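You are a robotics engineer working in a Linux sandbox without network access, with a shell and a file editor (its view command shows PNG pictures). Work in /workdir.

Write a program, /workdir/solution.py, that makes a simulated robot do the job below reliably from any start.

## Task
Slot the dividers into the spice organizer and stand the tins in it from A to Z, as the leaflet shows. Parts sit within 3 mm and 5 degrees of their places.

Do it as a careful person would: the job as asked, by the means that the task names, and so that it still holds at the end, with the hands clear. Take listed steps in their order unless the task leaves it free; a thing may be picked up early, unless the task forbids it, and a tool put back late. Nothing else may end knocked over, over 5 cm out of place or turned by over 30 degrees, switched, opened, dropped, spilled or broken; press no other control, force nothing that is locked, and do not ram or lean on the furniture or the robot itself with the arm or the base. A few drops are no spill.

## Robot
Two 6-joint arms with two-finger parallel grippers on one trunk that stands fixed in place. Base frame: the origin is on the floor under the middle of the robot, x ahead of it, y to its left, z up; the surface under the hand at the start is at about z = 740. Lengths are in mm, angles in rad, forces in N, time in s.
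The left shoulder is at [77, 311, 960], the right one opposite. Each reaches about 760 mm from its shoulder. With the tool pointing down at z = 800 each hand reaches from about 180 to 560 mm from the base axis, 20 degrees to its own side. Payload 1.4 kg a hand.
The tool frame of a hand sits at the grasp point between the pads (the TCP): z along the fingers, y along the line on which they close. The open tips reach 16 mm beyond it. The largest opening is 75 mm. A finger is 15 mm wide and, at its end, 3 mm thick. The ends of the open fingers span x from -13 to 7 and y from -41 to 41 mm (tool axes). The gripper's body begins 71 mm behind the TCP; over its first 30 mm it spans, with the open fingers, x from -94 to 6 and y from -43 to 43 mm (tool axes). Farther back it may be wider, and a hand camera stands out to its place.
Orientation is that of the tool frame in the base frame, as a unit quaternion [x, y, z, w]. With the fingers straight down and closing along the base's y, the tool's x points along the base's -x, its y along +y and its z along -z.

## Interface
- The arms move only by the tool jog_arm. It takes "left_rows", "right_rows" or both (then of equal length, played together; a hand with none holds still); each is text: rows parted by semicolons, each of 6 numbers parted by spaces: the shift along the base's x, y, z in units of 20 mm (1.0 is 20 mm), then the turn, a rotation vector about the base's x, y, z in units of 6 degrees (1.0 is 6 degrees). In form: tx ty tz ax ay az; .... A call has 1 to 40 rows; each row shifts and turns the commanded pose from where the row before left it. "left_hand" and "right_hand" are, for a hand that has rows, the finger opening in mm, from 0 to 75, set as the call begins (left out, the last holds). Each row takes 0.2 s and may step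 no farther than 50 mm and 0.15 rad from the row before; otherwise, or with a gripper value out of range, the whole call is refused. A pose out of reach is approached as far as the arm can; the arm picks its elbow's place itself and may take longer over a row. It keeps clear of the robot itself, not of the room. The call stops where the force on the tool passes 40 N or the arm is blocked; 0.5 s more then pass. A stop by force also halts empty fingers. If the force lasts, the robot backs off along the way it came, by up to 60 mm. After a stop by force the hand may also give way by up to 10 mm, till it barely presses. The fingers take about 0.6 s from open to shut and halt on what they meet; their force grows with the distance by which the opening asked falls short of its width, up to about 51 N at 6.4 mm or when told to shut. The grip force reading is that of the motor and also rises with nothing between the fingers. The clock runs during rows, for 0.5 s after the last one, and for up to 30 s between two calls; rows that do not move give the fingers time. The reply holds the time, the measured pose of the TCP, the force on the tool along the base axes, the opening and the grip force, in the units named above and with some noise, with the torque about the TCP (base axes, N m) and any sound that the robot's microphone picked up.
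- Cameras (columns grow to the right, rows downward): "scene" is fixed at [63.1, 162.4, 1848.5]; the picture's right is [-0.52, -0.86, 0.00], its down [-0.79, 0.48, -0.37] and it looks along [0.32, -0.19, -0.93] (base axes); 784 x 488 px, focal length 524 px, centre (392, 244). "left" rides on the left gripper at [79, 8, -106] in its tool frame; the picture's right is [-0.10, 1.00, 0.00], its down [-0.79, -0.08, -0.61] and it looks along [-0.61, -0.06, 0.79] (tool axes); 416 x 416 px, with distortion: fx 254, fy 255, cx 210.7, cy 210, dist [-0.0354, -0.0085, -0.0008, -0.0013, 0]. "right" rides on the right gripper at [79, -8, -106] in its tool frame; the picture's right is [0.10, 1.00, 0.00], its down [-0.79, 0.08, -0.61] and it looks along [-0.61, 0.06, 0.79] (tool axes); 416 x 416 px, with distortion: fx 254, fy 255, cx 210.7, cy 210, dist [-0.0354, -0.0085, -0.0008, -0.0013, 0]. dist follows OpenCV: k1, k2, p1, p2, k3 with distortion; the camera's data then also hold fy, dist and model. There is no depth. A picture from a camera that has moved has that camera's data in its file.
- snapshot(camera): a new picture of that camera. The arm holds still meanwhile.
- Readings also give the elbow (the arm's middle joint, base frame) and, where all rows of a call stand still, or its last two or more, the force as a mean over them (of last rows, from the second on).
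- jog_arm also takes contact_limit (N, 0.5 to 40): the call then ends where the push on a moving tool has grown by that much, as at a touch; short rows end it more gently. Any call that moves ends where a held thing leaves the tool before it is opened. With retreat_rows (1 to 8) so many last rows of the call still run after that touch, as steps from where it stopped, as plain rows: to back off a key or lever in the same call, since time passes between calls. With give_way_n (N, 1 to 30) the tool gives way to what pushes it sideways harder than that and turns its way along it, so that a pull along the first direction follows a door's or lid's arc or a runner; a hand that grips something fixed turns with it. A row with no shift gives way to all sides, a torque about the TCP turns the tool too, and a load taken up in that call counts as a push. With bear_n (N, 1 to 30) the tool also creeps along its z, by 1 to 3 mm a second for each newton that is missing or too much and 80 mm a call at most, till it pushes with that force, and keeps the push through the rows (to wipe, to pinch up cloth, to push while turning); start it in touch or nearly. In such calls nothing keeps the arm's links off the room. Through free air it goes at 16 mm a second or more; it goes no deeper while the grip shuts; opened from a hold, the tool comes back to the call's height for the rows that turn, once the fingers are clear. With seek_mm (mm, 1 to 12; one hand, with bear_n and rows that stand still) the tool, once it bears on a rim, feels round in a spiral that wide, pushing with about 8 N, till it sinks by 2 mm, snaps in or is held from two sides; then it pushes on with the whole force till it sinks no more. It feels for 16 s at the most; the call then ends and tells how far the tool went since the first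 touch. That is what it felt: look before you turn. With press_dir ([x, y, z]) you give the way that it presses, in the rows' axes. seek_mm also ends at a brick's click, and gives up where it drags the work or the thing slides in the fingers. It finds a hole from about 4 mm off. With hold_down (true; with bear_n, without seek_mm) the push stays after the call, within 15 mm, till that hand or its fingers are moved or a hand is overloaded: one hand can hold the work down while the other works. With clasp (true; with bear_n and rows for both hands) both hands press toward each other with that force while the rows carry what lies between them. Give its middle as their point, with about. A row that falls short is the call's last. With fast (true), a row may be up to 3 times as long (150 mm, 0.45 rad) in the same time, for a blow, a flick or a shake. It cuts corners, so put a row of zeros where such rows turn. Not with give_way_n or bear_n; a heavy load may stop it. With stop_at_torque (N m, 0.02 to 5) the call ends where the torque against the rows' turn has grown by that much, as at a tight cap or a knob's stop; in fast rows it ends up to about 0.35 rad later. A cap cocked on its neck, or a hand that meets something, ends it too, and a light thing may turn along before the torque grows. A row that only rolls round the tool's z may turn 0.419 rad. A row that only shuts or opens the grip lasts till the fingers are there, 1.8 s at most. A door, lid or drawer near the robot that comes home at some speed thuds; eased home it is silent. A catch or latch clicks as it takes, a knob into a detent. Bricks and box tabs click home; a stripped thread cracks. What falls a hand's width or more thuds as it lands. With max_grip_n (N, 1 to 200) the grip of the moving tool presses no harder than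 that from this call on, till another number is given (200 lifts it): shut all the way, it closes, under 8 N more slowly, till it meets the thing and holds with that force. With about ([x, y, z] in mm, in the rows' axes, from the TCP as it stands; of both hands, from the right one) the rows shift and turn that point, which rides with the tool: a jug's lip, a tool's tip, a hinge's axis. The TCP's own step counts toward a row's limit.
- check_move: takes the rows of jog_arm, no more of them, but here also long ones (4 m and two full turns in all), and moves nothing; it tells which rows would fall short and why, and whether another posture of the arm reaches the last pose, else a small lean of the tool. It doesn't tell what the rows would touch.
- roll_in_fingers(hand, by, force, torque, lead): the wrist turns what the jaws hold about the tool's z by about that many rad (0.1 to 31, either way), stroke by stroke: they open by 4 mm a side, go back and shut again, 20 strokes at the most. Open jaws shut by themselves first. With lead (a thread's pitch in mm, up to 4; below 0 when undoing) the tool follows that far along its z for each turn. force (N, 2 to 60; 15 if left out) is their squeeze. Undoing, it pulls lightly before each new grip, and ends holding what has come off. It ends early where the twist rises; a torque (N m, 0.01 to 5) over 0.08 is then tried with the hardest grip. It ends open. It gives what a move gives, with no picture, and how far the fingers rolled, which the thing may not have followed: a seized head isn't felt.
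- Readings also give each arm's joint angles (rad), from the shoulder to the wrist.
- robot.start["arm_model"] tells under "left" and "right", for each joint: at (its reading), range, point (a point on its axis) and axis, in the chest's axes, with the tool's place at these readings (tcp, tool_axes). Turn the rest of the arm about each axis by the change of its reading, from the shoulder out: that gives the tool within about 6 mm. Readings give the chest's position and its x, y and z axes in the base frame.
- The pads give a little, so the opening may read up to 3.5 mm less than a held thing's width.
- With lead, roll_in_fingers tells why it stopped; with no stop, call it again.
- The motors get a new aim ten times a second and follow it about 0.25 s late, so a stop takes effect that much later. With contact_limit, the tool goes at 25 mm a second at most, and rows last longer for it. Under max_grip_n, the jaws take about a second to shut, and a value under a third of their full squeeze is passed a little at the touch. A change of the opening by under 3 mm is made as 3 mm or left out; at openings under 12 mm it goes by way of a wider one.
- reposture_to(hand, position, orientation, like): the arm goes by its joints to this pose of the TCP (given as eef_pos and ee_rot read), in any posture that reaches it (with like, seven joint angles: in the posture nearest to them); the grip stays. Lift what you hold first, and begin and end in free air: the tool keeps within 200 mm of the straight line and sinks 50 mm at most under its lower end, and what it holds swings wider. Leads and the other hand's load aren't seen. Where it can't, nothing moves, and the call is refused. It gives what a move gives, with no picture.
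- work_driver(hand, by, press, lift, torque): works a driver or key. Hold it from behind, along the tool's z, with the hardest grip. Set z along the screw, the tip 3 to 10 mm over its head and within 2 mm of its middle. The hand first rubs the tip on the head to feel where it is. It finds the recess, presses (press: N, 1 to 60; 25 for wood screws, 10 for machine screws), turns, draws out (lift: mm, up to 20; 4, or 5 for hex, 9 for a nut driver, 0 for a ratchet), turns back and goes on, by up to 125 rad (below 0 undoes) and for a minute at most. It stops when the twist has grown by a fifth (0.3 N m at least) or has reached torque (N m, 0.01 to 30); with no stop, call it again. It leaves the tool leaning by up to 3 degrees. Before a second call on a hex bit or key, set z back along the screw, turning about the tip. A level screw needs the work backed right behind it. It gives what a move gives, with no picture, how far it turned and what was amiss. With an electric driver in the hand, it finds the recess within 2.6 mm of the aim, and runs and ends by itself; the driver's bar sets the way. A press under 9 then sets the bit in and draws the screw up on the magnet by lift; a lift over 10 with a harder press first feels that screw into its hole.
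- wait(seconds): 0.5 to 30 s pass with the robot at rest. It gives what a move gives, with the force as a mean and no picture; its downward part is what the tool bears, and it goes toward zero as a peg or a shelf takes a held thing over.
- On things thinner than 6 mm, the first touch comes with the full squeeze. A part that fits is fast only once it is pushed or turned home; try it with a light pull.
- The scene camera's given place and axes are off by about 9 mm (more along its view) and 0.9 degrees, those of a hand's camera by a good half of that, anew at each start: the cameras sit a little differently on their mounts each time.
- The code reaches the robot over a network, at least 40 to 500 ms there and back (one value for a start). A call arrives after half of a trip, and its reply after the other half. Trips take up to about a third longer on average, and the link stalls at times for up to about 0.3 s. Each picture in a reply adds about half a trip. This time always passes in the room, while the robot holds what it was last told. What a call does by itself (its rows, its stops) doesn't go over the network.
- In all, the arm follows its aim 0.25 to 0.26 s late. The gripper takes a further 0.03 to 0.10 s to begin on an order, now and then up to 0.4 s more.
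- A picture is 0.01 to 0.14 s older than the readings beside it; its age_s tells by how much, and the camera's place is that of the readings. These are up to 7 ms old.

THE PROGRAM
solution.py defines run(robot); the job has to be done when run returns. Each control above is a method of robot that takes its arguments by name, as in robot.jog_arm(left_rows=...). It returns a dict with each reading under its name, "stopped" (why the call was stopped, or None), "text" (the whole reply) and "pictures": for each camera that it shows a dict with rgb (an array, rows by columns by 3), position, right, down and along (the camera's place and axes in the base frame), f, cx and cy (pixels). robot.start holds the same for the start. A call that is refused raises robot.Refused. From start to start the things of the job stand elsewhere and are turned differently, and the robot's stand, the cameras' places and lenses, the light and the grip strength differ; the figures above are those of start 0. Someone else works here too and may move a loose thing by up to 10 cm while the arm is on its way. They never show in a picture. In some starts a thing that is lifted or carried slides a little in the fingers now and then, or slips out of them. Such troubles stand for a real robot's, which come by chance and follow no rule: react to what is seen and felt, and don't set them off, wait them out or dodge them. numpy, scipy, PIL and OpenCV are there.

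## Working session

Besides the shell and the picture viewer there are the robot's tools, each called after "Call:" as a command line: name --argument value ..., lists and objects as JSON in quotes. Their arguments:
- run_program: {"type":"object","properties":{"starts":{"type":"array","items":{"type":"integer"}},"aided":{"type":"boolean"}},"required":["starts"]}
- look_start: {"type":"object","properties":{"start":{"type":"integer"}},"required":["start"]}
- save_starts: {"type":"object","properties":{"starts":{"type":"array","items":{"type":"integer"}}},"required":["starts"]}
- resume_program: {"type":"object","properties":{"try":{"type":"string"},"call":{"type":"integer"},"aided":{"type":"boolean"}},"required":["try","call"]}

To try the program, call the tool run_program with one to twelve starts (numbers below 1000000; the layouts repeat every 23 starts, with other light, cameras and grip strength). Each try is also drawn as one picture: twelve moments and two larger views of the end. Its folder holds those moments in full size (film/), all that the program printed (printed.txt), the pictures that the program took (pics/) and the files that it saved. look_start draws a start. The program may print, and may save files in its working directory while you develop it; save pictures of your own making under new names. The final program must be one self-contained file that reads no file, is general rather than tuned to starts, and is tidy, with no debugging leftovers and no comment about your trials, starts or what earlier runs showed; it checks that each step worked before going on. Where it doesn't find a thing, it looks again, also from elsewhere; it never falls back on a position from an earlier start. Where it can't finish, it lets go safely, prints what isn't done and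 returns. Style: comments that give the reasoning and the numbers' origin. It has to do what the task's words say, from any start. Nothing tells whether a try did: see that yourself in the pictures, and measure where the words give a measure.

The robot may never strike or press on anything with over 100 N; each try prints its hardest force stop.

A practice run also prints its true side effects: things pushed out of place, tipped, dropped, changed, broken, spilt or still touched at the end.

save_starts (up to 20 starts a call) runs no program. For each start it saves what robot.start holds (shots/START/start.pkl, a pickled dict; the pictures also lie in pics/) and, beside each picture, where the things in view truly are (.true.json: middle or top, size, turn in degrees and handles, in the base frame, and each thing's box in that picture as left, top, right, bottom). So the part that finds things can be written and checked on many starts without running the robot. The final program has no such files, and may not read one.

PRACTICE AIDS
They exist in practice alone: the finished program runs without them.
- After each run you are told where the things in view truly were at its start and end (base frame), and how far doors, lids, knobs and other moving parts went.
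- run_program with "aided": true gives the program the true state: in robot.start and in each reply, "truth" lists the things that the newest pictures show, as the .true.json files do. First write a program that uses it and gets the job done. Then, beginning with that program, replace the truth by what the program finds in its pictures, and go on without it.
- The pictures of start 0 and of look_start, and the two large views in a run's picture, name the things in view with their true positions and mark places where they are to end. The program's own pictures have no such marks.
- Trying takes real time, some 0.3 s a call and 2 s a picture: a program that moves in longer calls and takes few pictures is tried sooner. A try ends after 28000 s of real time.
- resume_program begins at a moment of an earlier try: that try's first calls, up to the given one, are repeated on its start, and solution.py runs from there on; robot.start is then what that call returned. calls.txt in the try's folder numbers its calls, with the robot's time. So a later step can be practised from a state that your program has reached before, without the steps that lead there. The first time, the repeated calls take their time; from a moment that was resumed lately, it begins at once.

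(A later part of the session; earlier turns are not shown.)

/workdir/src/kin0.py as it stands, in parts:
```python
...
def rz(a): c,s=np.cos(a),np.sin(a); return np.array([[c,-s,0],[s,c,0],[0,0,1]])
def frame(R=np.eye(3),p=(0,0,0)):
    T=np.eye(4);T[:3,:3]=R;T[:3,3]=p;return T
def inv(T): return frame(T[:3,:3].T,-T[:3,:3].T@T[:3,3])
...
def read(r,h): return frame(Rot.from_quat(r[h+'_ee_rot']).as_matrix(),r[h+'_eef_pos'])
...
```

Call:
run_program --starts '[0,21,14]' --aided true

```text
start 0: the program ran to its end; ended at 318 s after 105 calls; force stops 0; side effects: none; picture: runs/006_start0/film.png
truly, at the start (base frame, mm): spice organizer middle [408.0, -143.0, 764.0], turned 99.0 degrees; short divider middle [307.0, -440.0, 764.0], turned -90.0 degrees; short divider middle [343.0, -440.0, 764.0], turned -90.0 degrees; short divider middle [379.0, -440.0, 764.0], turned -90.0 degrees; short divider middle [415.0, -440.0, 764.0], turned -90.0 degrees; short divider middle [451.0, -440.0, 764.0], turned -90.0 degrees; long divider middle [449.0, -548.0, 764.0], turned 0.0 degrees; anise tin middle [682.0, 105.0, 775.0], turned 100.0 degrees; basil tin middle [567.0, 232.0, 779.0], turned -173.0 degrees; chili tin middle [563.0, -414.0, 779.0], turned 144.0 degrees; dill tin middle [417.0, 188.0, 779.0], turned 39.0 degrees; fennel tin middle [564.0, -478.0, 779.0], turned -171.0 degrees; ginger tin middle [312.0, 164.0, 779.0], turned -142.0 degrees; mace tin middle [572.0, -181.0, 775.0], turned -56.0 degrees; nutmeg tin middle [584.0, -336.0, 775.0], turned 97.0 degrees; oregano tin middle [566.0, 397.0, 775.0], turned 159.0 degrees
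truly, at the end (base frame, mm): spice organizer middle [408.0, -143.0, 764.0], turned 99.0 degrees; short divider middle [307.0, -440.0, 764.0], turned -90.0 degrees; short divider middle [343.0, -440.0, 764.0], turned -90.0 degrees; short divider middle [379.0, -440.0, 764.0], turned -90.0 degrees; short divider middle [415.0, -440.0, 764.0], turned -90.0 degrees; short divider middle [451.0, -440.0, 764.0], turned -90.0 degrees; long divider middle [449.0, -548.0, 764.0], turned 0.0 degrees; anise tin middle [682.0, 105.0, 775.0], turned 100.0 degrees; basil tin middle [567.0, 232.0, 779.0], turned -173.0 degrees; chili tin middle [563.0, -414.0, 779.0], turned 144.0 degrees; dill tin middle [417.0, 188.0, 779.0], turned 39.0 degrees; fennel tin middle [564.0, -478.0, 779.0], turned -171.0 degrees; ginger tin middle [312.0, 164.0, 779.0], turned -142.0 degrees; mace tin middle [572.0, -181.0, 775.0], turned -56.0 degrees; nutmeg tin middle [584.0, -336.0, 775.0], turned 97.0 degrees; oregano tin middle [566.0, 397.0, 775.0], turned 159.0 degrees
11 -0.11] None [0.3, -0.2, 1.9] 74.7 189.8
go left [ 330.  330. 1000.] err [ 1.3 -0.8  1.1] [-0.34 -0.11 -0.34] None [-3.9, -0.3, -2.5] 75.0 191.6
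go left [316.17   9.17 928.6 ] err [0.63 0.63 0.3 ] [ 0.15 -0.01  0.04] None [1.2, -1.6, 0.2] 75.0 199.0
go left [439.5   32.08 898.3 ] err [-0.2  -1.08  0.  ] [ 0.16 -0.3   0.2 ] None [-2.2, 1.7, -0.7] 75.0 206.6
go left [429.86 -53.47 938.16] err [0.84 0.27 1.64] [-0.53 -0.11 -0.12] None [-3.8, 2.0, -1.8] 75.0 214.3
go left [429.86 -53.47 938.16] err [ 0.54 -0.03  0.94] [-0.08 -0.09 -0.13] None [-2.4, 2.8, -1.2] 54.9 216.6
go left [429.86 -53.47 938.16] err [0.64 0.27 0.84] [-0.26 -0.09 -0.22] None [-2.5, 0.9, -0.7] 40.1 219.0
go left [429.86 -53.47 938.16] err [ 0.74  0.67 -0.46] [-0.08 -0.09 -0.13] None [0.6, -0.5, -0.3] 19.9 221.4
go left [429.86 -53.47 938.16] err [0.94 0.67 0.74] [-0.17 -0.16 -0.11] None [-2.2, 1.4, -1.9] 6.1 223.8
go left [429.86 -53.47 938.16] err [0.24 0.17 0.74] [-0.18 -0.2  -0.26] None [-2.9, 0.9, -0.5] 0.0 226.2
go left [429.86 -53.47 938.16] err [-0.06  0.57  0.34] [ 0.03  0.13 -0.2 ] None [0.9, -1.0, 0.3] 75.0 228.8
go left [373.93  -5.65 880.76] err [-0.43  0.05 -0.76] [ 0.36  0.38 -0.21] None [2.7, -1.4, -0.1] 75.0 236.3
go left [398.25   3.7  901.45] err [ 0.15 -0.1  -0.05] [ 0.05 -0.1   0.17] None [-1.8, 0.0, -0.1] 75.0 243.9
go left [ 328.5  -172.81  922.59] err [-0.    0.41  0.21] [-0.22 -0.06 -0.19] None [-2.6, 3.4, 0.2] 75.0 251.5
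go left [309.91  19.21 980.19] err [-0.81  0.09 -2.69] [0.28 0.13 0.47] None [1.2, -1.7, 1.1] 75.0 259.1
go left [ 261.84 -123.47  903.21] err [-0.14 -0.53 -0.21] [-0.16  0.24 -0.29] None [-0.9, 3.2, -0.5] 75.0 266.7
go left [408.48 -67.02 882.08] err [-0.38 -0.68 -1.18] [ 0.43 -0.17  0.34] None [-1.0, 1.5, -0.8] 75.0 274.3
go left [427.63 -91.   926.48] err [-0.23 -0.   -2.38] [0.11 0.16 0.33] None [1.8, -2.1, 0.0] 75.0 281.9
go left [334.76 -47.14 892.7 ] err [-0.96  0.64 -0.9 ] [ 0.18  0.05 -0.11] None [2.1, 0.3, 0.3] 75.0 289.4
go left [352.6   62.14 940.37] err [-1.   -0.74 -1.37] [0.23 0.24 0.18] None [2.0, -1.1, -0.2] 75.0 297.0
go left [377.33 -33.96 896.96] err [-0.03 -0.94 -0.46] [-0.32 -0.08 -0.07] None [-2.1, 2.4, -0.7] 75.0 304.6
go left [356.42 -87.27 934.93] err [ 0.98 -0.93 -0.03] [-0.03  0.24 -0.08] None [0.5, -0.3, 0.6] 75.0 312.4
go left [ 330.  330. 1000.] err [ 0.7 -1.7 -1. ] [-0.11 -0.11  0.11] None [-2.9, 0.5, -2.5] 75.0 316.3
go left [260. 460. 968.] err [-1.5 -0.9 -1.8] [0.23 0.11 0.34] None [-0.5, -0.7, -0.9] 75.0 318.1

start 21: the program ran to its end; ended at 320 s after 105 calls; force stops 0; side effects: none; picture: runs/006_start21/film.png
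truly, at the start (base frame, mm): spice organizer middle [500.0, -47.0, 764.0], turned -90.0 degrees; short divider middle [364.0, -334.0, 764.0], turned -90.0 degrees; short divider middle [400.0, -334.0, 764.0], turned -90.0 degrees; short divider middle [436.0, -334.0, 764.0], turned -90.0 degrees; short divider middle [472.0, -334.0, 764.0], turned -90.0 degrees; short divider middle [508.0, -333.0, 764.0], turned -90.0 degrees; long divider middle [506.0, -441.0, 764.0], turned 0.0 degrees; anise tin middle [618.0, 281.0, 779.0], turned 10.0 degrees; basil tin middle [660.0, 68.0, 775.0], turned 86.0 degrees; chili tin middle [633.0, -380.0, 779.0], turned -168.0 degrees; dill tin middle [476.0, 285.0, 779.0], turned 11.0 degrees; fennel tin middle [698.0, -167.0, 775.0], turned 7.0 degrees; ginger tin middle [357.0, 15.0, 775.0], turned -134.0 degrees; mace tin middle [372.0, 354.0, 779.0], turned 92.0 degrees; nutmeg tin middle [363.0, -103.0, 775.0], turned -52.0 degrees; oregano tin middle [334.0, 420.0, 775.0], turned 78.0 degrees
truly, at the end (base frame, mm): spice organizer middle [500.0, -47.0, 764.0], turned -90.0 degrees; short divider middle [364.0, -334.0, 764.0], turned -90.0 degrees; short divider middle [400.0, -334.0, 764.0], turned -90.0 degrees; short divider middle [436.0, -334.0, 764.0], turned -90.0 degrees; short divider middle [472.0, -334.0, 764.0], turned -90.0 degrees; short divider middle [508.0, -333.0, 764.0], turned -90.0 degrees; long divider middle [506.0, -441.0, 764.0], turned 0.0 degrees; anise tin middle [618.0, 281.0, 779.0], turned 10.0 degrees; basil tin middle [660.0, 68.0, 775.0], turned 86.0 degrees; chili tin middle [633.0, -380.0, 779.0], turned -168.0 degrees; dill tin middle [476.0, 285.0, 779.0], turned 11.0 degrees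; fennel tin middle [698.0, -167.0, 775.0], turned 7.0 degrees; ginger tin middle [357.0, 15.0, 775.0], turned -134.0 degrees; mace tin middle [372.0, 354.0, 779.0], turned 92.0 degrees; nutmeg tin middle [363.0, -103.0, 775.0], turned -52.0 degrees; oregano tin middle [334.0, 420.0, 775.0], turned 78.0 degrees
r [0.1 0.5 1.3] [-0.34  0.11 -0.34] None [-1.4, 0.8, -0.2] 74.9 191.2
go left [ 330.  330. 1000.] err [ 1.  -1.2  1.7] [-0.34 -0.34 -0.23] None [-3.4, 0.2, -1.9] 74.9 193.0
go left [465.6   -0.04 892.7 ] err [-0.5   0.14  0.1 ] [0.46 0.01 0.15] None [-1.5, 1.9, 0.8] 74.9 200.4
go left [404.78 150.7  940.37] err [ 0.62 -0.8  -0.17] [0.44 0.01 0.33] None [2.9, -1.4, -0.3] 74.9 208.0
go left [430.78  -2.73 896.11] err [0.62 0.43 0.89] [-0.26 -0.02 -0.34] None [-0.9, 2.3, 0.5] 74.9 215.7
go left [430.78  -2.73 896.11] err [0.92 0.13 0.39] [-0.03  0.01  0.08] None [-1.8, -0.2, -0.8] 55.0 218.1
go left [430.78  -2.73 896.11] err [-0.08  0.93 -0.81] [0.2  0.16 0.04] None [2.1, -2.3, 0.4] 40.2 220.5
go left [430.78  -2.73 896.11] err [1.22 0.13 1.09] [0.08 0.03 0.12] None [-1.6, 1.4, -0.1] 19.9 222.9
go left [430.78  -2.73 896.11] err [ 0.12  0.93 -0.81] [0.2  0.16 0.04] None [1.2, -1.5, -0.5] 5.9 225.3
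go left [430.78  -2.73 896.11] err [0.62 0.63 0.29] [0.2  0.16 0.04] None [-1.8, 1.7, -0.3] 0.0 227.7
go left [430.78  -2.73 896.11] err [0.72 0.33 0.59] [0.17 0.15 0.15] None [0.8, -0.6, 0.0] 74.9 230.3
go left [462.3  -35.96 896.96] err [ 1.1  -1.44  0.44] [ 0.03 -0.09  0.26] None [-3.4, 2.0, -0.1] 74.9 237.9
go left [394.54  93.57 934.93] err [-0.24  0.43 -0.73] [ 0.43 -0.05 -0.1 ] None [2.0, -1.3, 0.3] 74.9 245.6
go left [485.94  76.41 925.73] err [-0.14 -0.81  1.27] [ 0.06 -0.31  0.4 ] None [-3.1, 0.5, -1.3] 74.9 253.2
go left [340.44 -77.84 954.92] err [ 1.56  0.44 -1.02] [ 0.04  0.15 -0.1 ] None [0.9, -1.2, 0.6] 74.9 260.8
go left [491.1   33.04 883.97] err [1.4  0.06 0.43] [-0.02 -0.14  0.2 ] None [-4.3, 1.6, -0.1] 74.9 268.4
go left [489.56  54.06 865.5 ] err [-0.36  0.24  0.1 ] [-0.18 -0.09 -0.44] None [-1.8, 1.3, -0.2] 74.9 276.0
go left [431.95  79.29 910.69] err [-0.05  0.91 -0.59] [0.12 0.18 0.03] None [1.8, -2.2, -1.1] 74.9 283.7
go left [317.37 -43.22 921.03] err [-0.87  0.42  0.27] [-0.12  0.27 -0.33] None [-0.8, 2.3, -0.2] 74.9 291.3
go left [465.06 112.27 927.82] err [ 0.14  0.53 -0.72] [ 0.19 -0.1   0.3 ] None [-2.1, 0.9, -0.2] 74.9 298.9
go left [347.82  66.46 954.68] err [-0.32  0.64 -0.08] [ 0.21  0.45 -0.23] None [2.9, -0.7, 1.0] 74.9 306.6
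go left [477.15  70.5  932.79] err [-0.45 -0.1   0.51] [ 0.12 -0.01  0.22] None [-2.1, -0.8, -0.3] 74.9 314.2
go left [ 330.  330. 1000.] err [ 1.1 -0.5  0.3] [ 0.11 -0.23 -0.23] None [4.8, 0.2, 1.8] 74.9 317.8
go left [260. 460. 968.] err [-2.   1.7  0.3] [0.46 0.11 0.11] None [1.6, 1.2, 2.1] 74.9 319.6

start 14: the program ran to its end; ended at 313 s after 105 calls; force stops 0; side effects: none; picture: runs/006_start14/film.png
truly, at the start (base frame, mm): spice organizer middle [510.0, -19.0, 764.0], turned -91.0 degrees; short divider middle [353.0, -329.0, 764.0], turned -90.0 degrees; short divider middle [389.0, -329.0, 764.0], turned -90.0 degrees; short divider middle [425.0, -329.0, 764.0], turned -90.0 degrees; short divider middle [461.0, -329.0, 764.0], turned -90.0 degrees; short divider middle [497.0, -329.0, 764.0], turned -90.0 degrees; long divider middle [495.0, -437.0, 764.0], turned 0.0 degrees; anise tin middle [440.0, 226.0, 779.0], turned 20.0 degrees; basil tin middle [350.0, -35.0, 775.0], turned 82.0 degrees; chili tin middle [363.0, -108.0, 775.0], turned -123.0 degrees; dill tin middle [466.0, 334.0, 779.0], turned 29.0 degrees; fennel tin middle [811.0, -310.0, 775.0], turned 85.0 degrees; ginger tin middle [355.0, 111.0, 775.0], turned -129.0 degrees; mace tin middle [665.0, 33.0, 775.0], turned 177.0 degrees; nutmeg tin middle [397.0, -183.0, 775.0], turned -155.0 degrees; oregano tin middle [545.0, 363.0, 779.0], turned -153.0 degrees
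truly, at the end (base frame, mm): spice organizer middle [510.0, -19.0, 764.0], turned -91.0 degrees; short divider middle [353.0, -329.0, 764.0], turned -90.0 degrees; short divider middle [389.0, -329.0, 764.0], turned -90.0 degrees; short divider middle [425.0, -329.0, 764.0], turned -90.0 degrees; short divider middle [461.0, -329.0, 764.0], turned -90.0 degrees; short divider middle [497.0, -329.0, 764.0], turned -90.0 degrees; long divider middle [495.0, -437.0, 764.0], turned 0.0 degrees; anise tin middle [440.0, 226.0, 779.0], turned 20.0 degrees; basil tin middle [350.0, -35.0, 775.0], turned 82.0 degrees; chili tin middle [363.0, -108.0, 775.0], turned -123.0 degrees; dill tin middle [466.0, 334.0, 779.0], turned 29.0 degrees; fennel tin middle [811.0, -310.0, 775.0], turned 85.0 degrees; ginger tin middle [355.0, 111.0, 775.0], turned -129.0 degrees; mace tin middle [665.0, 33.0, 775.0], turned 177.0 degrees; nutmeg tin middle [397.0, -183.0, 775.0], turned -155.0 degrees; oregano tin middle [545.0, 363.0, 779.0], turned -153.0 degrees
 0.  ] None [0.3, -0.4, 0.6] 75.0 188.8
go left [ 330.  330. 1000.] err [-0.1 -0.6 -0.5] [-0.34 -0.23 -0.11] None [-4.0, -0.8, -1.6] 75.0 190.5
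go left [405.26 173.02 940.37] err [-0.26  0.38 -1.07] [0.26 0.32 0.4 ] None [-0.2, 0.0, -1.0] 75.0 197.9
go left [443.94  19.4  896.11] err [ 0.86 -0.5   0.29] [-0.01  0.11 -0.25] None [-2.0, 1.8, -0.5] 75.0 205.3
go left [468.79  -9.55 896.96] err [ 0.41 -0.35  0.24] [-0.25 -0.19  0.07] None [-2.2, 0.8, -0.7] 75.0 212.7
go left [468.79  -9.55 896.96] err [ 0.11 -0.35 -0.36] [-0.2  -0.1   0.06] None [-1.0, 0.3, -0.2] 54.9 214.9
go left [468.79  -9.55 896.96] err [ 0.01 -0.45 -0.36] [-0.2  -0.1   0.06] None [0.3, 0.1, 0.2] 39.9 217.1
go left [468.79  -9.55 896.96] err [ 0.01 -0.45 -0.26] [-0.2  -0.1   0.06] None [0.5, -0.1, 0.7] 20.1 219.4
go left [468.79  -9.55 896.96] err [-0.09 -0.55 -0.26] [-0.2  -0.1   0.06] None [-0.6, -0.2, -0.4] 6.0 221.6
go left [468.79  -9.55 896.96] err [-0.09 -0.55 -0.26] [-0.2  -0.1   0.06] None [-0.2, -1.0, 1.4] 0.0 223.9
go left [468.79  -9.55 896.96] err [ 0.91 -0.75  0.94] [-0.24  0.06  0.03] None [-3.2, 2.5, -0.1] 75.0 226.3
go left [401.02 115.77 934.93] err [-0.32 -1.67 -0.93] [ 0.17  0.31 -0.34] None [2.2, -0.9, 0.0] 75.0 233.7
go left [486.64 103.98 925.73] err [ 0.56 -0.88  0.57] [0.21 0.03 0.22] None [-3.8, -0.3, -0.4] 75.0 241.2
go left [347.05 -56.08 954.92] err [ 0.55 -1.82 -0.52] [-0.04 -0.01 -0.03] None [-0.7, 2.5, -0.1] 75.0 248.6
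go left [498.11  62.53 883.97] err [ 1.09 -1.43 -0.27] [ 0.14 -0.33  0.39] None [-4.3, 1.2, -0.9] 75.0 256.0
go left [501.   81.3 865.5] err [ 0.6 -0.8 -1. ] [-0.27 -0.03  0.08] None [0.6, 0.5, -0.4] 75.0 263.4
go left [440.11 102.39 910.69] err [ 0.49 -0.09 -2.19] [0.13 0.17 0.27] None [2.1, -1.6, 0.5] 75.0 270.9
go left [332.78 -24.03 921.03] err [ 0.62 -1.27 -0.63] [-0.35  0.07 -0.07] None [-0.7, 3.3, -0.4] 75.0 278.3
go left [472.31 139.4  927.82] err [ 1.29 -1.7  -1.02] [ 0.06 -0.19  0.26] None [1.2, -0.7, 1.0] 75.0 285.7
go left [354.08  87.43 954.68] err [ 1.02 -1.03 -1.48] [-0.27  0.06 -0.04] None [0.6, -1.1, 0.4] 75.0 293.1
go left [477.38  98.25 932.79] err [ 1.02 -1.05 -0.59] [-0.08 -0.21  0.11] None [-1.9, -0.2, -1.1] 75.0 300.6
go left [482.75 -40.59 909.36] err [ 1.25 -0.91 -0.46] [-0.26 -0.09  0.02] None [0.6, -1.0, -0.2] 75.0 308.0
go left [ 330.  330. 1000.] err [ 1.1 -1.6 -0.5] [-0.23  0.    0.11] None [-1.5, 0.0, -1.9] 75.0 311.6
go left [260. 460. 968.] err [ 1.1 -1.   0. ] [0.34 0.23 0.23] None [0.7, 1.3, 1.4] 75.0 313.4
```

```bash
cd /workdir; cat > src/vis0.py <<'E'
import cv2
from scipy.ndimage import map_coordinates, gaussian_filter1d
def camT(p): return frame(Rot.from_matrix(np.array([p['right'],p['down'],p['along']]).T).as_matrix(),p['position'])
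def app(T,P): return np.asarray(P,float)@T[:3,:3].T+T[:3,3]
def twist(v): return frame(Rot.from_rotvec(v[3:]).as_matrix(),v[:3])
def untwist(T): return np.r_[T[:3,3],Rot.from_matrix(T[:3,:3]).as_rotvec()]
def proj(p,P):
    z=np.maximum(P[...,2],1e-3);x=P[...,0]/z;y=P[...,1]/z
    if 'dist' in p:
        k1,k2,p1,p2,k3=p['dist'];r=np.minimum(x*x+y*y,2.5);g=1+r*(k1+r*(k2+r*k3))
        x,y=x*g+2*p1*x*y+p2*(r+2*x*x),y*g+p1*(r+2*y*y)+2*p2*x*y
    return np.stack([p['f']*x+p['cx']-PO,p.get('fy',p['f'])*y+p['cy']-PO],-1)
PO=0.5
def rays(p,uv):
    uv=np.asarray(uv,float)+PO
    K=np.array([[p['f'],0,p['cx']],[0,p.get('fy',p['f']),p['cy']],[0,0,1]])
    n=cv2.undistortPointsIter(uv.reshape(-1,1,2),K,np.array(p.get('dist',np.zeros(5))),None,None,(3,30,1e-9)).reshape(uv.shape)
    return np.concatenate([n,np.ones(n.shape[:-1]+(1,))],-1)
def hidden(eye,P,boxes,eps=0.05):
    if not len(boxes): return np.zeros(len(P),bool)
    B=np.asarray(boxes,float);d=(eye-P);d=d+1e-9
    a=(B[None,:,0]+eps-P[:,None])/d[:,None];b=(B[None,:,1]-eps-P[:,None])/d[:,None]
    t0=np.minimum(a,b).max(2);t1=np.maximum(a,b).min(2)
    return ((t1>np.maximum(t0,0))&(t0<1)).any(1)
def org_model(L=172,W=62,H=49,w=5,l=5,g=3,pitch=55,fl=5):
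    boxes=[[(-L,-W,0),(L,W,fl)]];E=[]
    xs=[-L+w]+[v for k in range(-2,3) for v in (k*pitch-g,k*pitch+g)]+[L-w]
    for s in (1,-1):
        y=sorted([s*W,s*(W-w)]);boxes.append([(-L,y[0],0),(L,y[1],H)])
        x=sorted([s*L,s*(L-w)]);boxes.append([(x[0],-W,0),(x[1],W,H)])
        y=sorted([s*(W-w-l),s*(W-w+1)])
        for a,b in zip(xs[::2],xs[1::2]):
            boxes.append([(a,y[0],0),(b,y[1],H)])
            E.append(((max(a,-L+w+l),s*(W-w-l),H),(min(b,L-w-l),s*(W-w-l),H),(0,s,0),'inner'))
        for i,x in enumerate(xs[1:-1]):
            t=-1 if i%2==0 else 1
            E.append(((x,s*(W-w-l),H),(x,s*(W-w),H),(t,0,0),'gtop'))
            E.append(((x,s*(W-w-l),fl+6),(x,s*(W-w-l),H),(t,0,0),'gside'))
        x=sorted([s*(L-w-l),s*(L-w+1)])
        for t in (1,-1):
            y=sorted([t*g,t*(W-w)]);boxes.append([(x[0],y[0],0),(x[1],y[1],H)])
            E.append(((s*(L-w-l),t*g,H),(s*(L-w-l),t*(W-w-l),H),(s,0,0),'innerx'))
            E.append(((s*(L-w-l),t*g,H),(s*(L-w),t*g,H),(0,t,0),'gtop'))
            E.append(((s*(L-w-l),t*g,fl+6),(s*(L-w-l),t*g,H),(0,t,0),'gside'))
        E.append(((-L,s*W,H),(L,s*W,H),(0,-s,0),'outer'))
        E.append(((s*L,-W,H),(s*L,W,H),(-s,0,0),'outerx'))
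        E.append(((-L,s*W,0),(L,s*W,0),(0,0,1),'foot'))
        E.append(((s*L,-W,0),(s*L,W,0),(0,0,1),'footx'))
        for t in (1,-1): E.append(((s*L,t*W,0),(s*L,t*W,H),(-s,-t,0),'corner'))
    return np.array(boxes,float),E
def sample(E,step=3,margin=1.2):
    P=[];D=[];N=[];K=[]
    for a,b,n,k in E:
        a=np.array(a,float);b=np.array(b,float);L=np.linalg.norm(b-a);d=(b-a)/L
        m=max(2,int((L-2*margin)/step)+1)
        for s in np.linspace(margin,L-margin,m): P.append(a+d*s);D.append(d);N.append(n);K.append(k)
    return np.array(P),np.array(D),np.array(N,float),np.array(K)
def draw(im,p,T,P,col=(0,255,0),s=1):
    for u in proj(p,app(T,P)):
        if abs(u).max()<3000: cv2.circle(im,(int((u[0]+.5)*s*16-8),int((u[1]+.5)*s*16-8)),12,col,-1,cv2.LINE_AA,4)
def big(p,s): return cv2.resize(p['rgb'][...,::-1].copy(),None,fx=s,fy=s,interpolation=cv2.INTER_CUBIC)
def grid(ims,n):
    ims=list(ims)
    while len(ims)%n: ims.append(np.zeros_like(ims[0]))
    return np.vstack([np.hstack(ims[i:i+n]) for i in range(0,len(ims),n)])
E
cat > t3.py <<'E'
exec(open('src/kin0.py').read());exec(open('src/vis0.py').read())
st,log=pickle.load(open('runs/006_start21/log.pkl','rb'))
o=[t for t in st['truth'] if 'organ' in t['name']][0]
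O=frame(rz(np.radians(o['yaw'])),o['centre']);O[2,3]=740
boxes,E=org_model();P,D,N,K=sample(E)
ims=[]
for e in log:
    if e[0]=='snap' and e[1]!='scene':
        p=e[3]['pictures'][e[1]];T=inv(camT(p))@O
        im=big(p,1);v=~hidden(inv(T)[:3,3],P,boxes)
        draw(im,p,T,P[v]);ims.append(im)
print(len(ims))
cv2.imwrite('v/a.png',grid(ims[3:9:2]+ims[10:15]+ims[28:30]+ims[-2:],4))
E
python3 t3.py
```

```text
48
```

View /workdir/v/a.png

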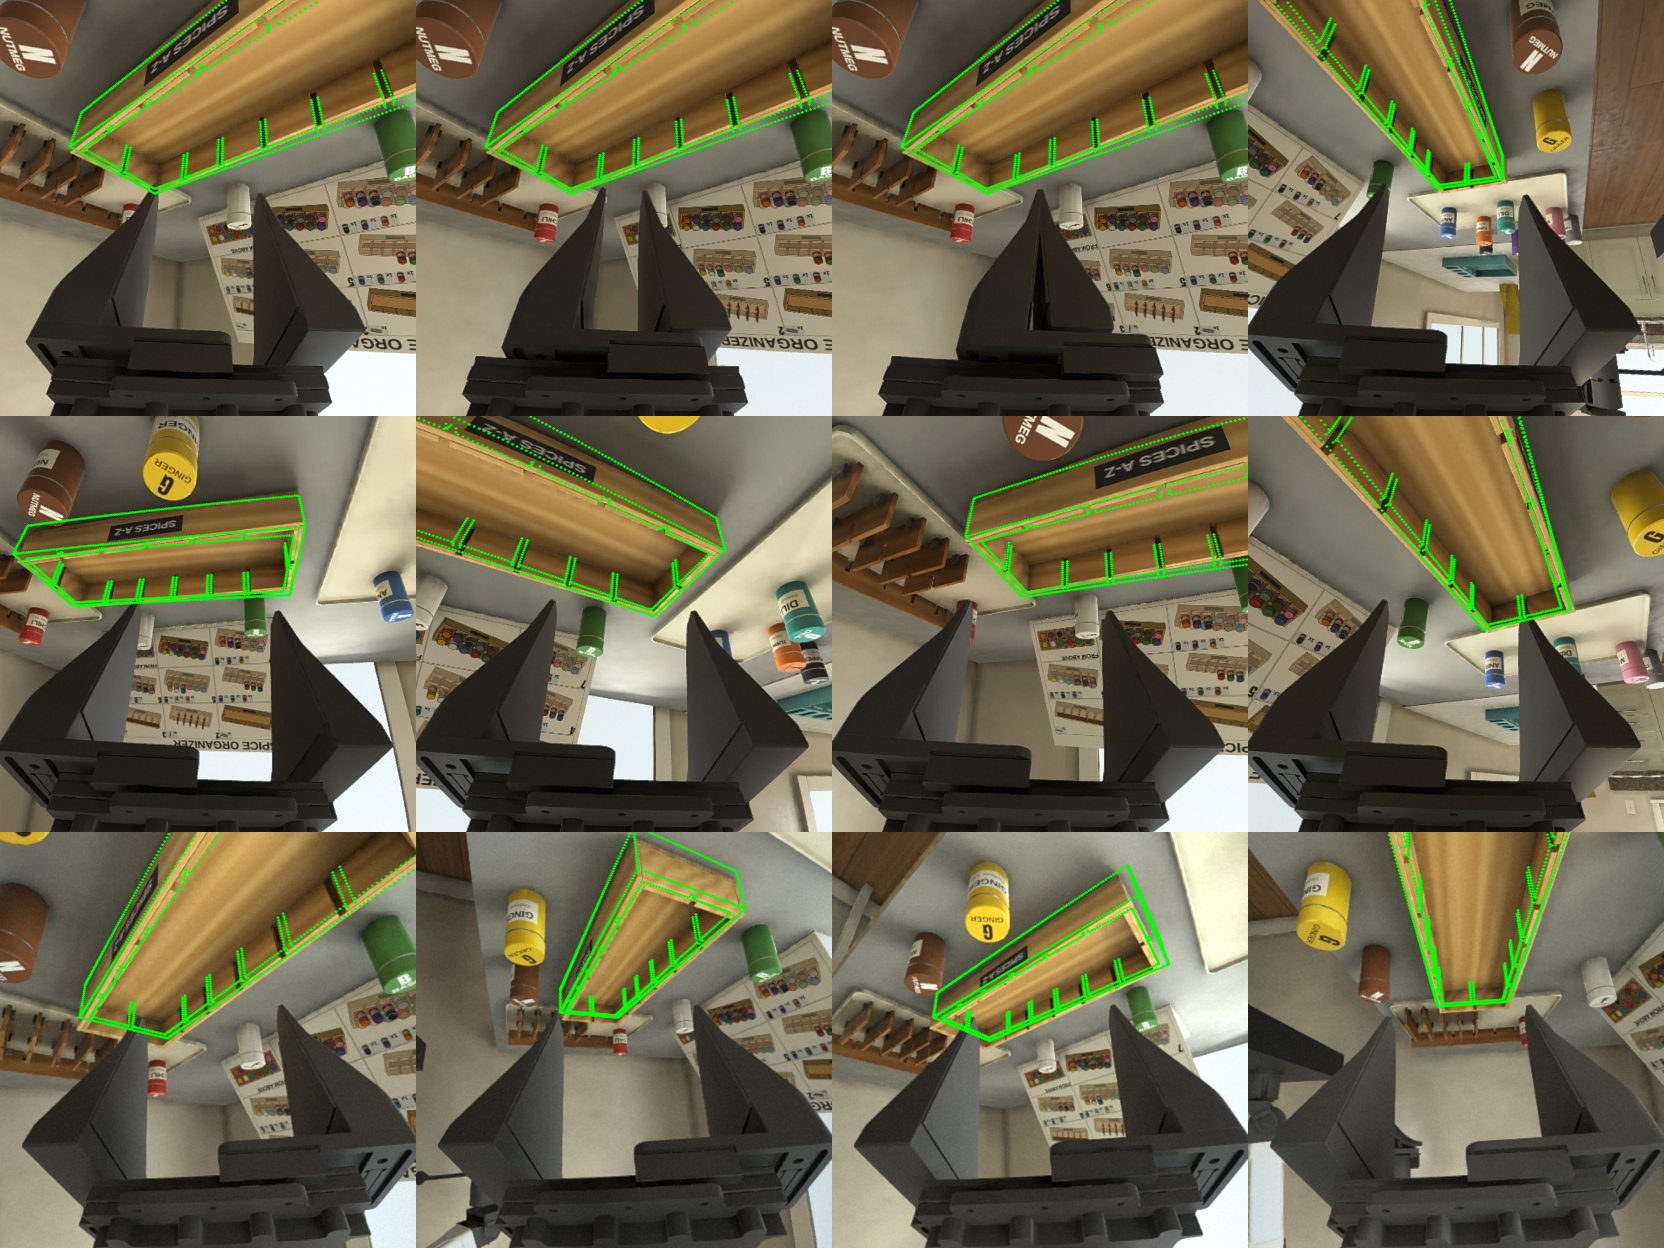

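```bash
cd /workdir; cat >> src/vis0.py <<'E'
def feats(p):
    if 'F' not in p:
        f=p['rgb'].astype(np.float32)
        g=cv2.GaussianBlur(f,(0,0),0.6)
        s=g.sum(2)+30
        p['F']=np.dstack([np.log(g.mean(2)+12),(g[...,0]-g[...,2])/s*3]).astype(np.float32)
        d=(g.max(2)<95)&((g[...,0]-g[...,2])/s<0.09)
        d[:170]=False
        n,lab=cv2.connectedComponents(d.astype(np.uint8))
        k=np.bincount(lab[385:,100:320].ravel());k[0]=0
        p['mask']=cv2.dilate((lab==k.argmax()).astype(np.uint8),np.ones((7,7),np.uint8))>0
    return p['F']
def bil(F,u):
    sh=u.shape[:-1];u=u.reshape(-1,2).astype(np.float32)
    n=len(u);m=-n%1000;u=np.vstack([u,np.zeros((m,2),np.float32)]).reshape(-1,1000,2)
    x=np.clip(u[...,0],0,F.shape[1]-1.001);y=np.clip(u[...,1],0,F.shape[0]-1.001)
    x0=x.astype(int);y0=y.astype(int);a=(x-x0)[...,None];b=(y-y0)[...,None]
    r=(F[y0,x0]*(1-a)+F[y0,x0+1]*a)*(1-b)+(F[y0+1,x0]*(1-a)+F[y0+1,x0+1]*a)*b
    return r.reshape(-1,F.shape[2])[:n].reshape(sh+(F.shape[2],))
def profiles(p,T,P,D,N,K,boxes,R):
    F=feats(p);eye=inv(T)[:3,3]
    C=app(T,P);u=proj(p,C);t=proj(p,app(T,P+D*.5))-u;ln=np.linalg.norm(t,axis=1);t/=ln[:,None]+1e-9
    n=np.c_[-t[:,1],t[:,0]];sg=((proj(p,app(T,P+N*.5))-u)*n).sum(1);n*=np.sign(sg)[:,None]
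    h,w=F.shape[:2]
    v=(C[:,2]>20)&(u>4).all(1)&(u[:,0]<w-5)&(u[:,1]<h-5)&(np.abs(C[:,:2]).max(1)<C[:,2]*1.1)&(ln>0.1)
    v[v]=~hidden(eye,P[v],boxes)
    v[v]=~p['mask'][u[v,1].astype(int),u[v,0].astype(int)]
    i=np.flatnonzero(v);s=np.arange(-R-1,R+1.01,0.5)
    U=u[i,None]+s[None,:,None]*n[i,None]
    pr=sum(bil(F,U+k*t[i,None]) for k in (-1,0,1))/3
    g=(pr[:,4:]-pr[:,:-4]) if R>3 else (pr[:,3:-1]-pr[:,1:-3])*2
    k=K[i];sil=np.isin(k,['outer','outerx','foot','footx','corner'])
    resp=np.where(sil[:,None],np.hypot(np.maximum(g[...,1],0)*1.5,np.where((g[...,1]>0.03)|(g[...,0]>0),g[...,0],0)*0.7),np.maximum(g[...,0],0))
    return i,u[i],n[i],s[2:-2],resp
def jac(p,T,P,n):
    C=app(T,P);u0=proj(p,C);J=np.zeros((len(P),6))
    for k in range(6):
        e=np.zeros(6);e[k]=1e-3 if k<3 else 1e-5
        J[:,k]=((proj(p,app(twist(e),C))-u0)*n).sum(1)/e[k]
    return J
def peaks(s,resp,sig):
    w=resp*np.exp(-s**2/(2*sig**2))
    pk=np.zeros_like(resp,bool);pk[:,1:-1]=(resp[:,1:-1]>resp[:,:-2])&(resp[:,1:-1]>=resp[:,2:])
    j=np.clip((w*pk).argmax(1),1,len(s)-2);r=np.arange(len(j))
    a,b,c=resp[r,j-1],resp[r,j],resp[r,j+1]
    off=np.clip(0.5*(a-c)/(a-2*b+c-1e-9),-1,1)
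    return s[j]+off*0.5,b*pk[r,j]
def fit(p,T,model,boxes,Rs=(12,8,6,4,3,2,2),W0=None):
    P,D,N,K=model
    for R in Rs:
        i,u,n,s,resp=profiles(p,T,P,D,N,K,boxes,R)
        d,a=peaks(s,resp,R*0.7)
        J=jac(p,T,P[i],n);w0=np.clip(a/0.25,0,1)**2;x=np.zeros(6)
        for it in range(8):
            r=d-J@x;c=max(R*0.5*0.7**it,0.4);w=w0/(1+(r/c)**2)**2
            H=J.T@(J*w[:,None])+np.diag([1/25]*3+[1/0.03**2]*3)*0.3
            x=np.linalg.solve(H,J.T@(w*d))
        T=twist(x)@T
    r=d-J@x
    return T,dict(i=i,u=u+n*d[:,None],n=n,w=w,r=r,H=H,score=w.sum(),frac=w.sum()/max(len(i),1))
def search(p,T,model,boxes,n=1500,sp=6,sr=0.035,seed=0):
    P,D,N,K=model;R=26
    i,u,nn,s,resp=profiles(p,T,P,D,N,K,boxes,R)
    resp=np.minimum(resp,0.4);J=jac(p,T,P[i],nn)
    rng=np.random.default_rng(seed);S=np.r_[[sp]*3,[sr]*3];X=rng.normal(size=(n,6))*S
    for sig in (4,3,2,1.5,1):
        Rs=gaussian_filter1d(resp,sig*2,axis=1)
        j=np.clip(np.rint((X@J.T+R)*2).astype(int),0,len(s)-1)
        sc=Rs[np.arange(len(i))[None],j].sum(1)
        top=X[np.argsort(-sc)[:40]];best=top[0]
        X=np.vstack([top,top[rng.integers(0,40,n)]+rng.multivariate_normal(np.zeros(6),np.cov(top.T)*0.5,n)])
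    return twist(best)@T
E
cat > t3.py <<'E'
exec(open('src/kin0.py').read());exec(open('src/vis0.py').read())
import time
boxes,E=org_model();model=sample(E)
out={}
for run in ('006_start21','006_start0','006_start14'):
  st,log=pickle.load(open(f'runs/{run}/log.pkl','rb'))
  o=[t for t in st['truth'] if 'organ' in t['name']][0]
  O=frame(rz(np.radians(o['yaw'])),o['centre']);O[2,3]=740
  ims=[];res=[]
  for e in log:
    if e[0]=='snap' and e[1]!='scene':
        p=e[3]['pictures'][e[1]];T0=inv(camT(p))@O
        T,f=max((fit(p,search(p,T0,model,boxes,seed=k),model,boxes,(6,4,3,2,2)) for k in range(3)),key=lambda a:a[1]['score'])
        res.append((e[1],{k:v for k,v in p.items() if k not in('F','mask')},e[2],T,f))
        im=big(p,1)
        for u,w in zip(f['u'],f['w']): cv2.circle(im,(int(u[0]*16),int(u[1]*16)),12,(0,255,0) if w>0.3 else (0,0,255),-1,cv2.LINE_AA,4)
        ims.append(im)
        if run=='006_start21': print(e[1],len(f['i']),'%.2f %.2f'%(f['frac'],np.sqrt((f['w']*f['r']**2).sum()/f['w'].sum())),untwist(T0@inv(T))*[1,1,1,57.3,57.3,57.3])
  out[run]=(O,res)
  if run=='006_start21': cv2.imwrite('v/a.png',grid(ims[3:9:2]+ims[10:15]+ims[28:30]+ims[-2:],4))
pickle.dump(out,open('fits.pkl','wb'))
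E
time python3 t3.py
```

```text
right 718 0.47 0.21 [ 7.61 -5.36 -0.79 -1.16 -2.24  1.77]
right 868 0.63 0.16 [11.53 -1.52 -0.04  0.7  -2.66  1.13]
right 671 0.54 0.19 [ 7.06 -5.7   1.02 -1.46 -1.8   2.45]
right 662 0.56 0.17 [ 7.   -6.17 -0.01 -1.46 -1.64  2.38]
right 668 0.56 0.18 [ 7.16 -6.08 -0.   -1.45 -1.67  2.35]
right 669 0.56 0.18 [ 7.28 -6.23 -0.03 -1.49 -1.72  2.34]
right 674 0.56 0.18 [ 7.29 -6.22  0.09 -1.49 -1.72  2.35]
right 674 0.55 0.18 [ 7.52 -6.64  0.14 -1.56 -1.77  2.37]
right 671 0.56 0.17 [ 7.11 -6.43  0.44 -1.53 -1.73  2.4 ]
right 708 0.60 0.18 [12.33 -2.79  1.59  0.76 -2.78  0.93]
right 760 0.65 0.16 [11.83 -2.79  0.93  0.78 -2.62  0.94]
right 926 0.48 0.21 [ 6.17 -6.33  0.21 -1.41 -1.74  1.99]
right 619 0.59 0.16 [11.24 -6.54  0.39 -0.76 -2.6   1.12]
right 607 0.48 0.20 [ 8.77 -4.9  -2.31 -1.31 -2.08  1.94]
right 663 0.52 0.20 [11.41 -3.85  1.92  0.35 -2.62  1.03]
right 771 0.47 0.22 [11.88 -3.54  2.75  0.33 -3.    1.13]
right 931 0.50 0.19 [13.48 -0.19 -0.34 -0.01 -3.15  1.14]
right 715 0.49 0.20 [ 5.52 -4.12  0.45 -1.35 -1.54  2.46]
right 929 0.51 0.20 [ 6.7  -5.28  0.46 -1.35 -1.82  2.1 ]
right 663 0.50 0.19 [ 9.24 -6.21 -1.12 -1.09 -2.36  1.55]
right 770 0.48 0.21 [11.4  -1.08  3.55  1.33 -2.49  1.3 ]
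right 697 0.51 0.19 [ 7.98 -5.93 -0.09 -1.36 -2.2   1.89]
right 563 0.63 0.16 [12.23 -4.13  0.67  0.06 -2.98  0.88]
right 752 0.55 0.18 [ 6.53 -5.98  1.19 -1.48 -1.7   2.37]
right 933 0.50 0.20 [12.78 -1.88  1.91 -0.52 -2.95  1.25]
right 850 0.40 0.20 [10.83 -2.41  3.6   1.51 -1.72  1.6 ]
right 888 0.47 0.20 [ 9.26 -6.07 -0.18 -0.76 -2.73  1.39]
right 785 0.50 0.20 [ 4.32 -4.72 -2.08 -1.02 -1.81  1.7 ]
left 681 0.60 0.17 [3.34 0.23 1.83 2.35 0.06 1.11]
left 950 0.50 0.19 [ 1.82  1.87  2.36  1.87 -0.49  0.05]
left 684 0.44 0.22 [ 1.96 -0.33  5.38  0.95  0.6   2.47]
left 679 0.47 0.20 [2.39 0.33 5.26 1.07 0.52 2.45]
left 689 0.45 0.21 [2.88 0.76 5.26 1.19 0.41 2.49]
left 680 0.46 0.20 [2.28 0.51 5.08 1.04 0.5  2.44]
left 689 0.46 0.20 [2.89 0.46 5.29 1.13 0.43 2.46]
left 684 0.45 0.20 [2.49 0.73 5.03 1.09 0.43 2.45]
left 681 0.44 0.22 [ 1.73 -0.1   5.36  0.96  0.64  2.48]
left 597 0.53 0.19 [ 2.81 -0.51  3.29  2.26 -0.4   1.08]
left 924 0.53 0.17 [ 2.55  4.75  1.51  2.62 -0.03  0.94]
left 744 0.44 0.20 [ 1.43  0.14  4.18  1.69 -0.63 -0.06]
left 872 0.46 0.20 [-3.61  1.11  8.36  2.23  1.6   2.65]
left 651 0.41 0.21 [ 0.81  1.01  3.67  1.81 -0.73  0.11]
left 589 0.50 0.20 [4.4  3.24 4.65 2.09 0.13 1.19]
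left 923 0.51 0.18 [2.29 3.39 2.2  2.5  0.03 1.14]
left 833 0.45 0.20 [ 2.02 -0.86  6.66  0.26  0.57  2.62]
left 889 0.46 0.19 [ 2.21  2.87  2.95  1.95 -0.73  0.42]
left 926 0.46 0.20 [ 5.74  5.6   1.33  2.59 -0.17  1.04]
left 716 0.42 0.20 [ 2.54 -0.24  3.85  1.64 -0.78 -0.2 ]
real	0m49.131s
user	1m35.789s
sys	0m1.410s
```

View /workdir/v/a.png

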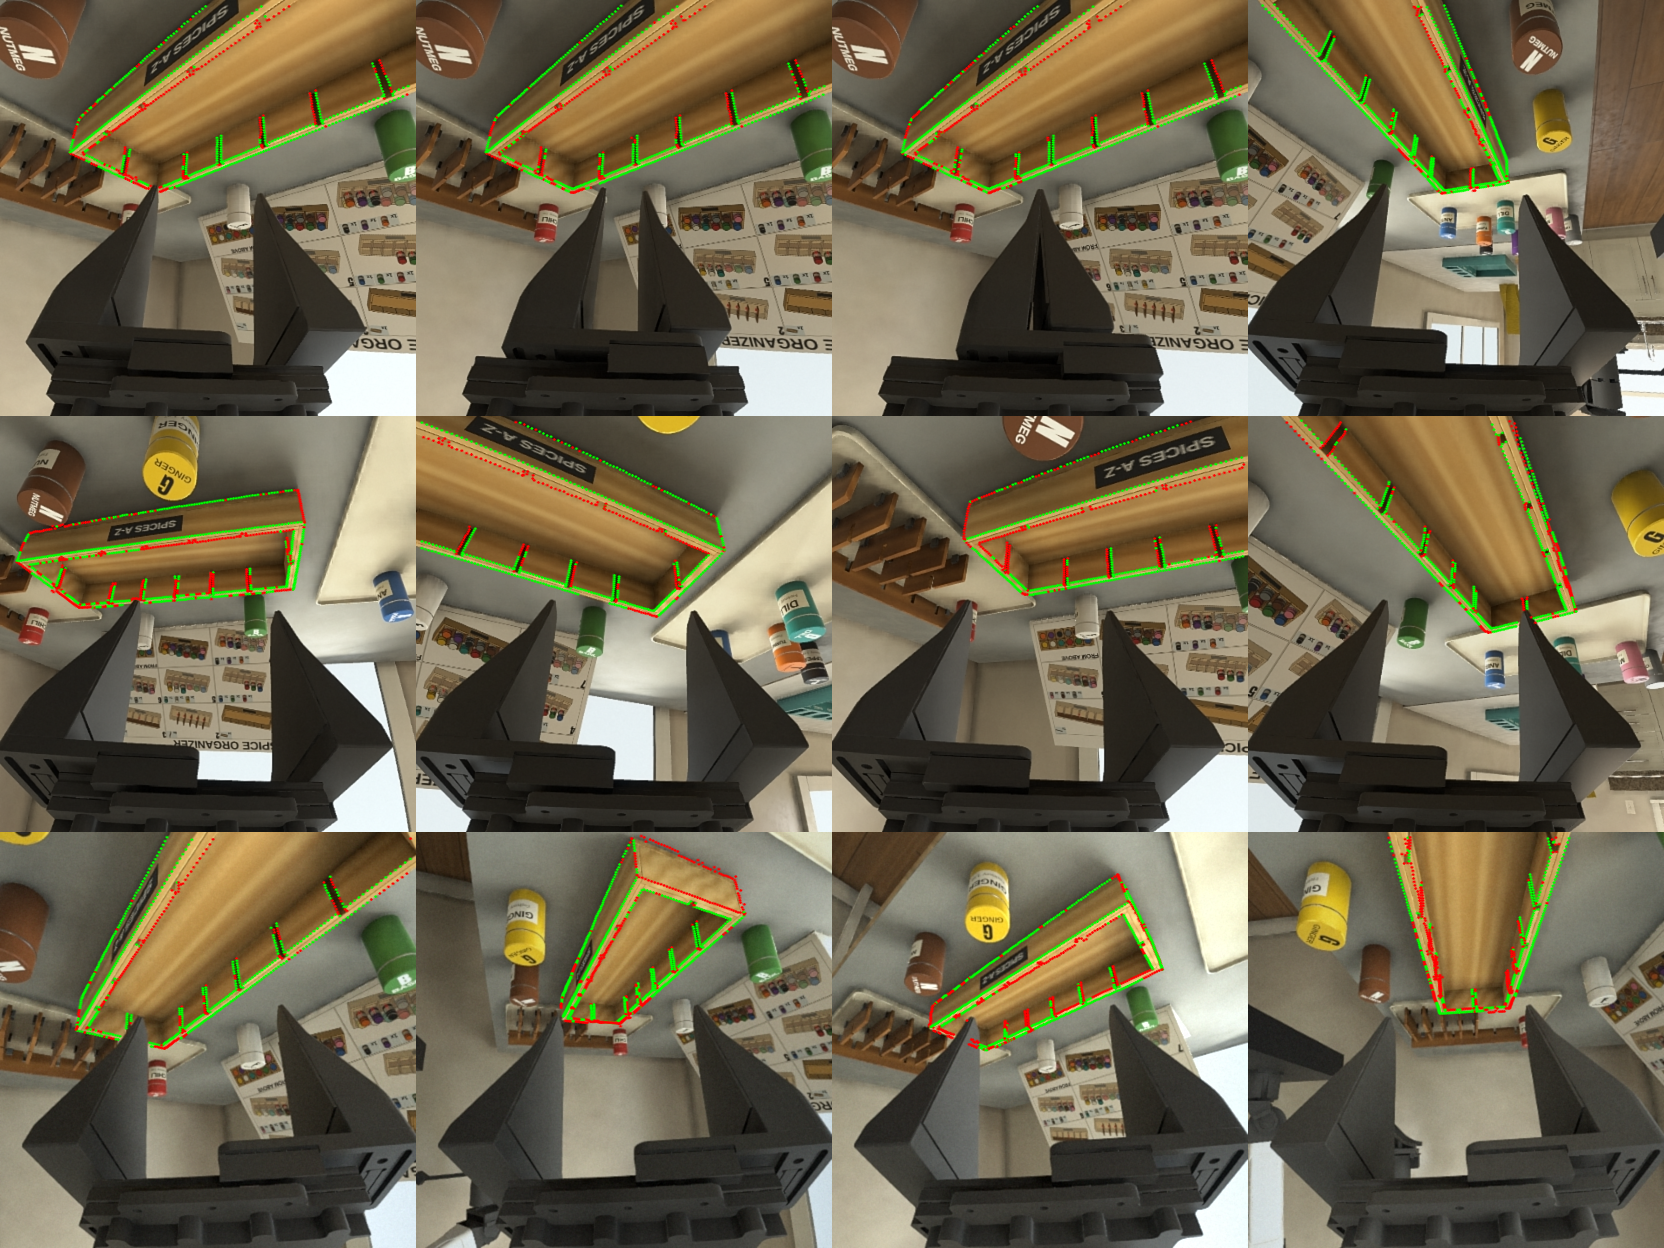

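```bash
cd /workdir; cat > t4.py <<'E'
import os;os.environ['OPENBLAS_NUM_THREADS']='1'
exec(open('src/kin0.py').read());exec(open('src/vis0.py').read())
np.set_printoptions(precision=3)
out=pickle.load(open('fits.pkl','rb'))
names=['W','H','w','l','g','pitch']
par=dict(L=172,W=62,H=49,w=5,l=5,g=3,pitch=55)
def pts(par,counts=None):
    b,E=org_model(**par);P=[];D=[];N=[];K=[];cs=[]
    for j,(a,bb,n,k) in enumerate(E):
        a=np.array(a,float);bb=np.array(bb,float);L=np.linalg.norm(bb-a);d=(bb-a)/L
        m=counts[j] if counts else max(2,int((L-2.4)/2)+1);cs.append(m)
        for s in np.linspace(1.2,L-1.2,m): P.append(a+d*s);D.append(d);N.append(n);K.append(k)
    return b,(np.array(P),np.array(D),np.array(N,float),np.array(K)),cs
_,_,cs=pts(par)
kinds=['inner','gtop','gside','outer','foot','corner']
for sel in (None,):
 views=[[r[1],r[3],r[0],run] for run in out for r in out[run][1]]
 ex=np.zeros(len(kinds)+5)
 for it in range(5):
    b,model,_=pts(par,cs);P,D,N,K=model
    dP=[(pts({**par,k:par[k]+0.01},cs)[1][0]-P)/0.01 for k in names]
    n_g=len(names)+len(ex);A=np.zeros((n_g,n_g));bb=np.zeros(n_g);keep=[];allr=[]
    for v in views:
        p0,T=v[:2]
        p=dict(p0);e=ex[len(kinds):];p['f']=p0['f']+e[0];p['fy']=p0['fy']+e[0];p['cx']=p0['cx']+e[1];p['cy']=p0['cy']+e[2];p['dist']=p0['dist']+[e[3]*.01,e[4]*.01,0,0,0]
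        i,u,n,s,resp=profiles(p,T,P,D,N,K,b,3);d,a=peaks(s,resp,2.)
        p0['F']=p['F'];p0['mask']=p['mask']
        J=jac(p,T,P[i],n);G=[((proj(p,app(T,P[i]+0.01*q[i]))-u)*n).sum(1)/0.01 for q in dP]
        B=np.array([np.char.startswith(K[i],k)*1. for k in kinds]);d=d-ex[:len(kinds)]@B
        G+=list(B)
        for ch in ({'f':p['f']+1,'fy':p['fy']+1},{'cx':p['cx']+1},{'cy':p['cy']+1},{'dist':p['dist']+[.01,0,0,0,0]},{'dist':p['dist']+[0,.01,0,0,0]}):
            G.append(((proj({**p,**ch},app(T,P[i]))-u)*n).sum(1))
        G=np.array(G).T;w=np.clip(a/0.25,0,1)**2/(1+(d/(1.2 if it<2 else 0.7))**2)**2
        Hi=np.linalg.inv(J.T@(J*w[:,None]));C=J.T@(G*w[:,None]);gj=J.T@(w*d)
        A+=G.T@(G*w[:,None])-C.T@Hi@C;bb+=G.T@(w*d)-C.T@Hi@gj;keep.append((Hi,C,gj));allr.append(((w*d*d).sum(),w.sum()))
    x=np.linalg.solve(A+1e-3*np.eye(n_g),bb)
    for v,(Hi,C,gj) in zip(views,keep): v[1]=twist(Hi@(gj-C@x))@v[1]
    for k,dx in zip(names,x): par[k]+=dx
    ex+=x[len(names):]
    print({k:round(float(v),2) for k,v in par.items()},ex,np.sqrt(np.sum(allr,0)[0]/np.sum(allr,0)[1]),np.sum(allr,0)[1])
E
time python3 t4.py
```

```text
{'L': 172.0, 'W': 62.0, 'H': 47.7, 'w': 1.77, 'l': 7.81, 'g': 2.85, 'pitch': 55.03} [-0.077  0.032 -0.002 -0.258 -0.27   0.04  -0.102  0.276 -0.172 -0.095  0.061] 0.32401088677185036 119963.52383443296
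{'L': 172.0, 'W': 62.0, 'H': 47.35, 'w': 1.53, 'l': 7.91, 'g': 2.8, 'pitch': 55.04} [-0.113 -0.005  0.002 -0.303 -0.338  0.054 -0.063  0.36  -0.169 -0.091  0.072] 0.28458375652944956 123586.58914570688
{'L': 172.0, 'W': 61.95, 'H': 47.22, 'w': 1.42, 'l': 7.93, 'g': 2.8, 'pitch': 55.07} [-0.111 -0.008  0.004 -0.365 -0.452 -0.027 -0.048  0.33  -0.052 -0.091  0.075] 0.22642687983661858 109742.95233796822
{'L': 172.0, 'W': 61.93, 'H': 47.16, 'w': 1.34, 'l': 7.97, 'g': 2.81, 'pitch': 55.08} [-0.112 -0.008  0.006 -0.396 -0.501 -0.063 -0.013  0.317  0.055 -0.101  0.083] 0.22373006917999794 110129.43807259122
{'L': 172.0, 'W': 61.92, 'H': 47.14, 'w': 1.27, 'l': 8.01, 'g': 2.8, 'pitch': 55.09} [-0.113 -0.008  0.007 -0.412 -0.523 -0.083  0.007  0.31   0.117 -0.11   0.087] 0.2224527361317704 110300.0595611546
real	0m9.825s
user	0m9.664s
sys	0m0.193s
```

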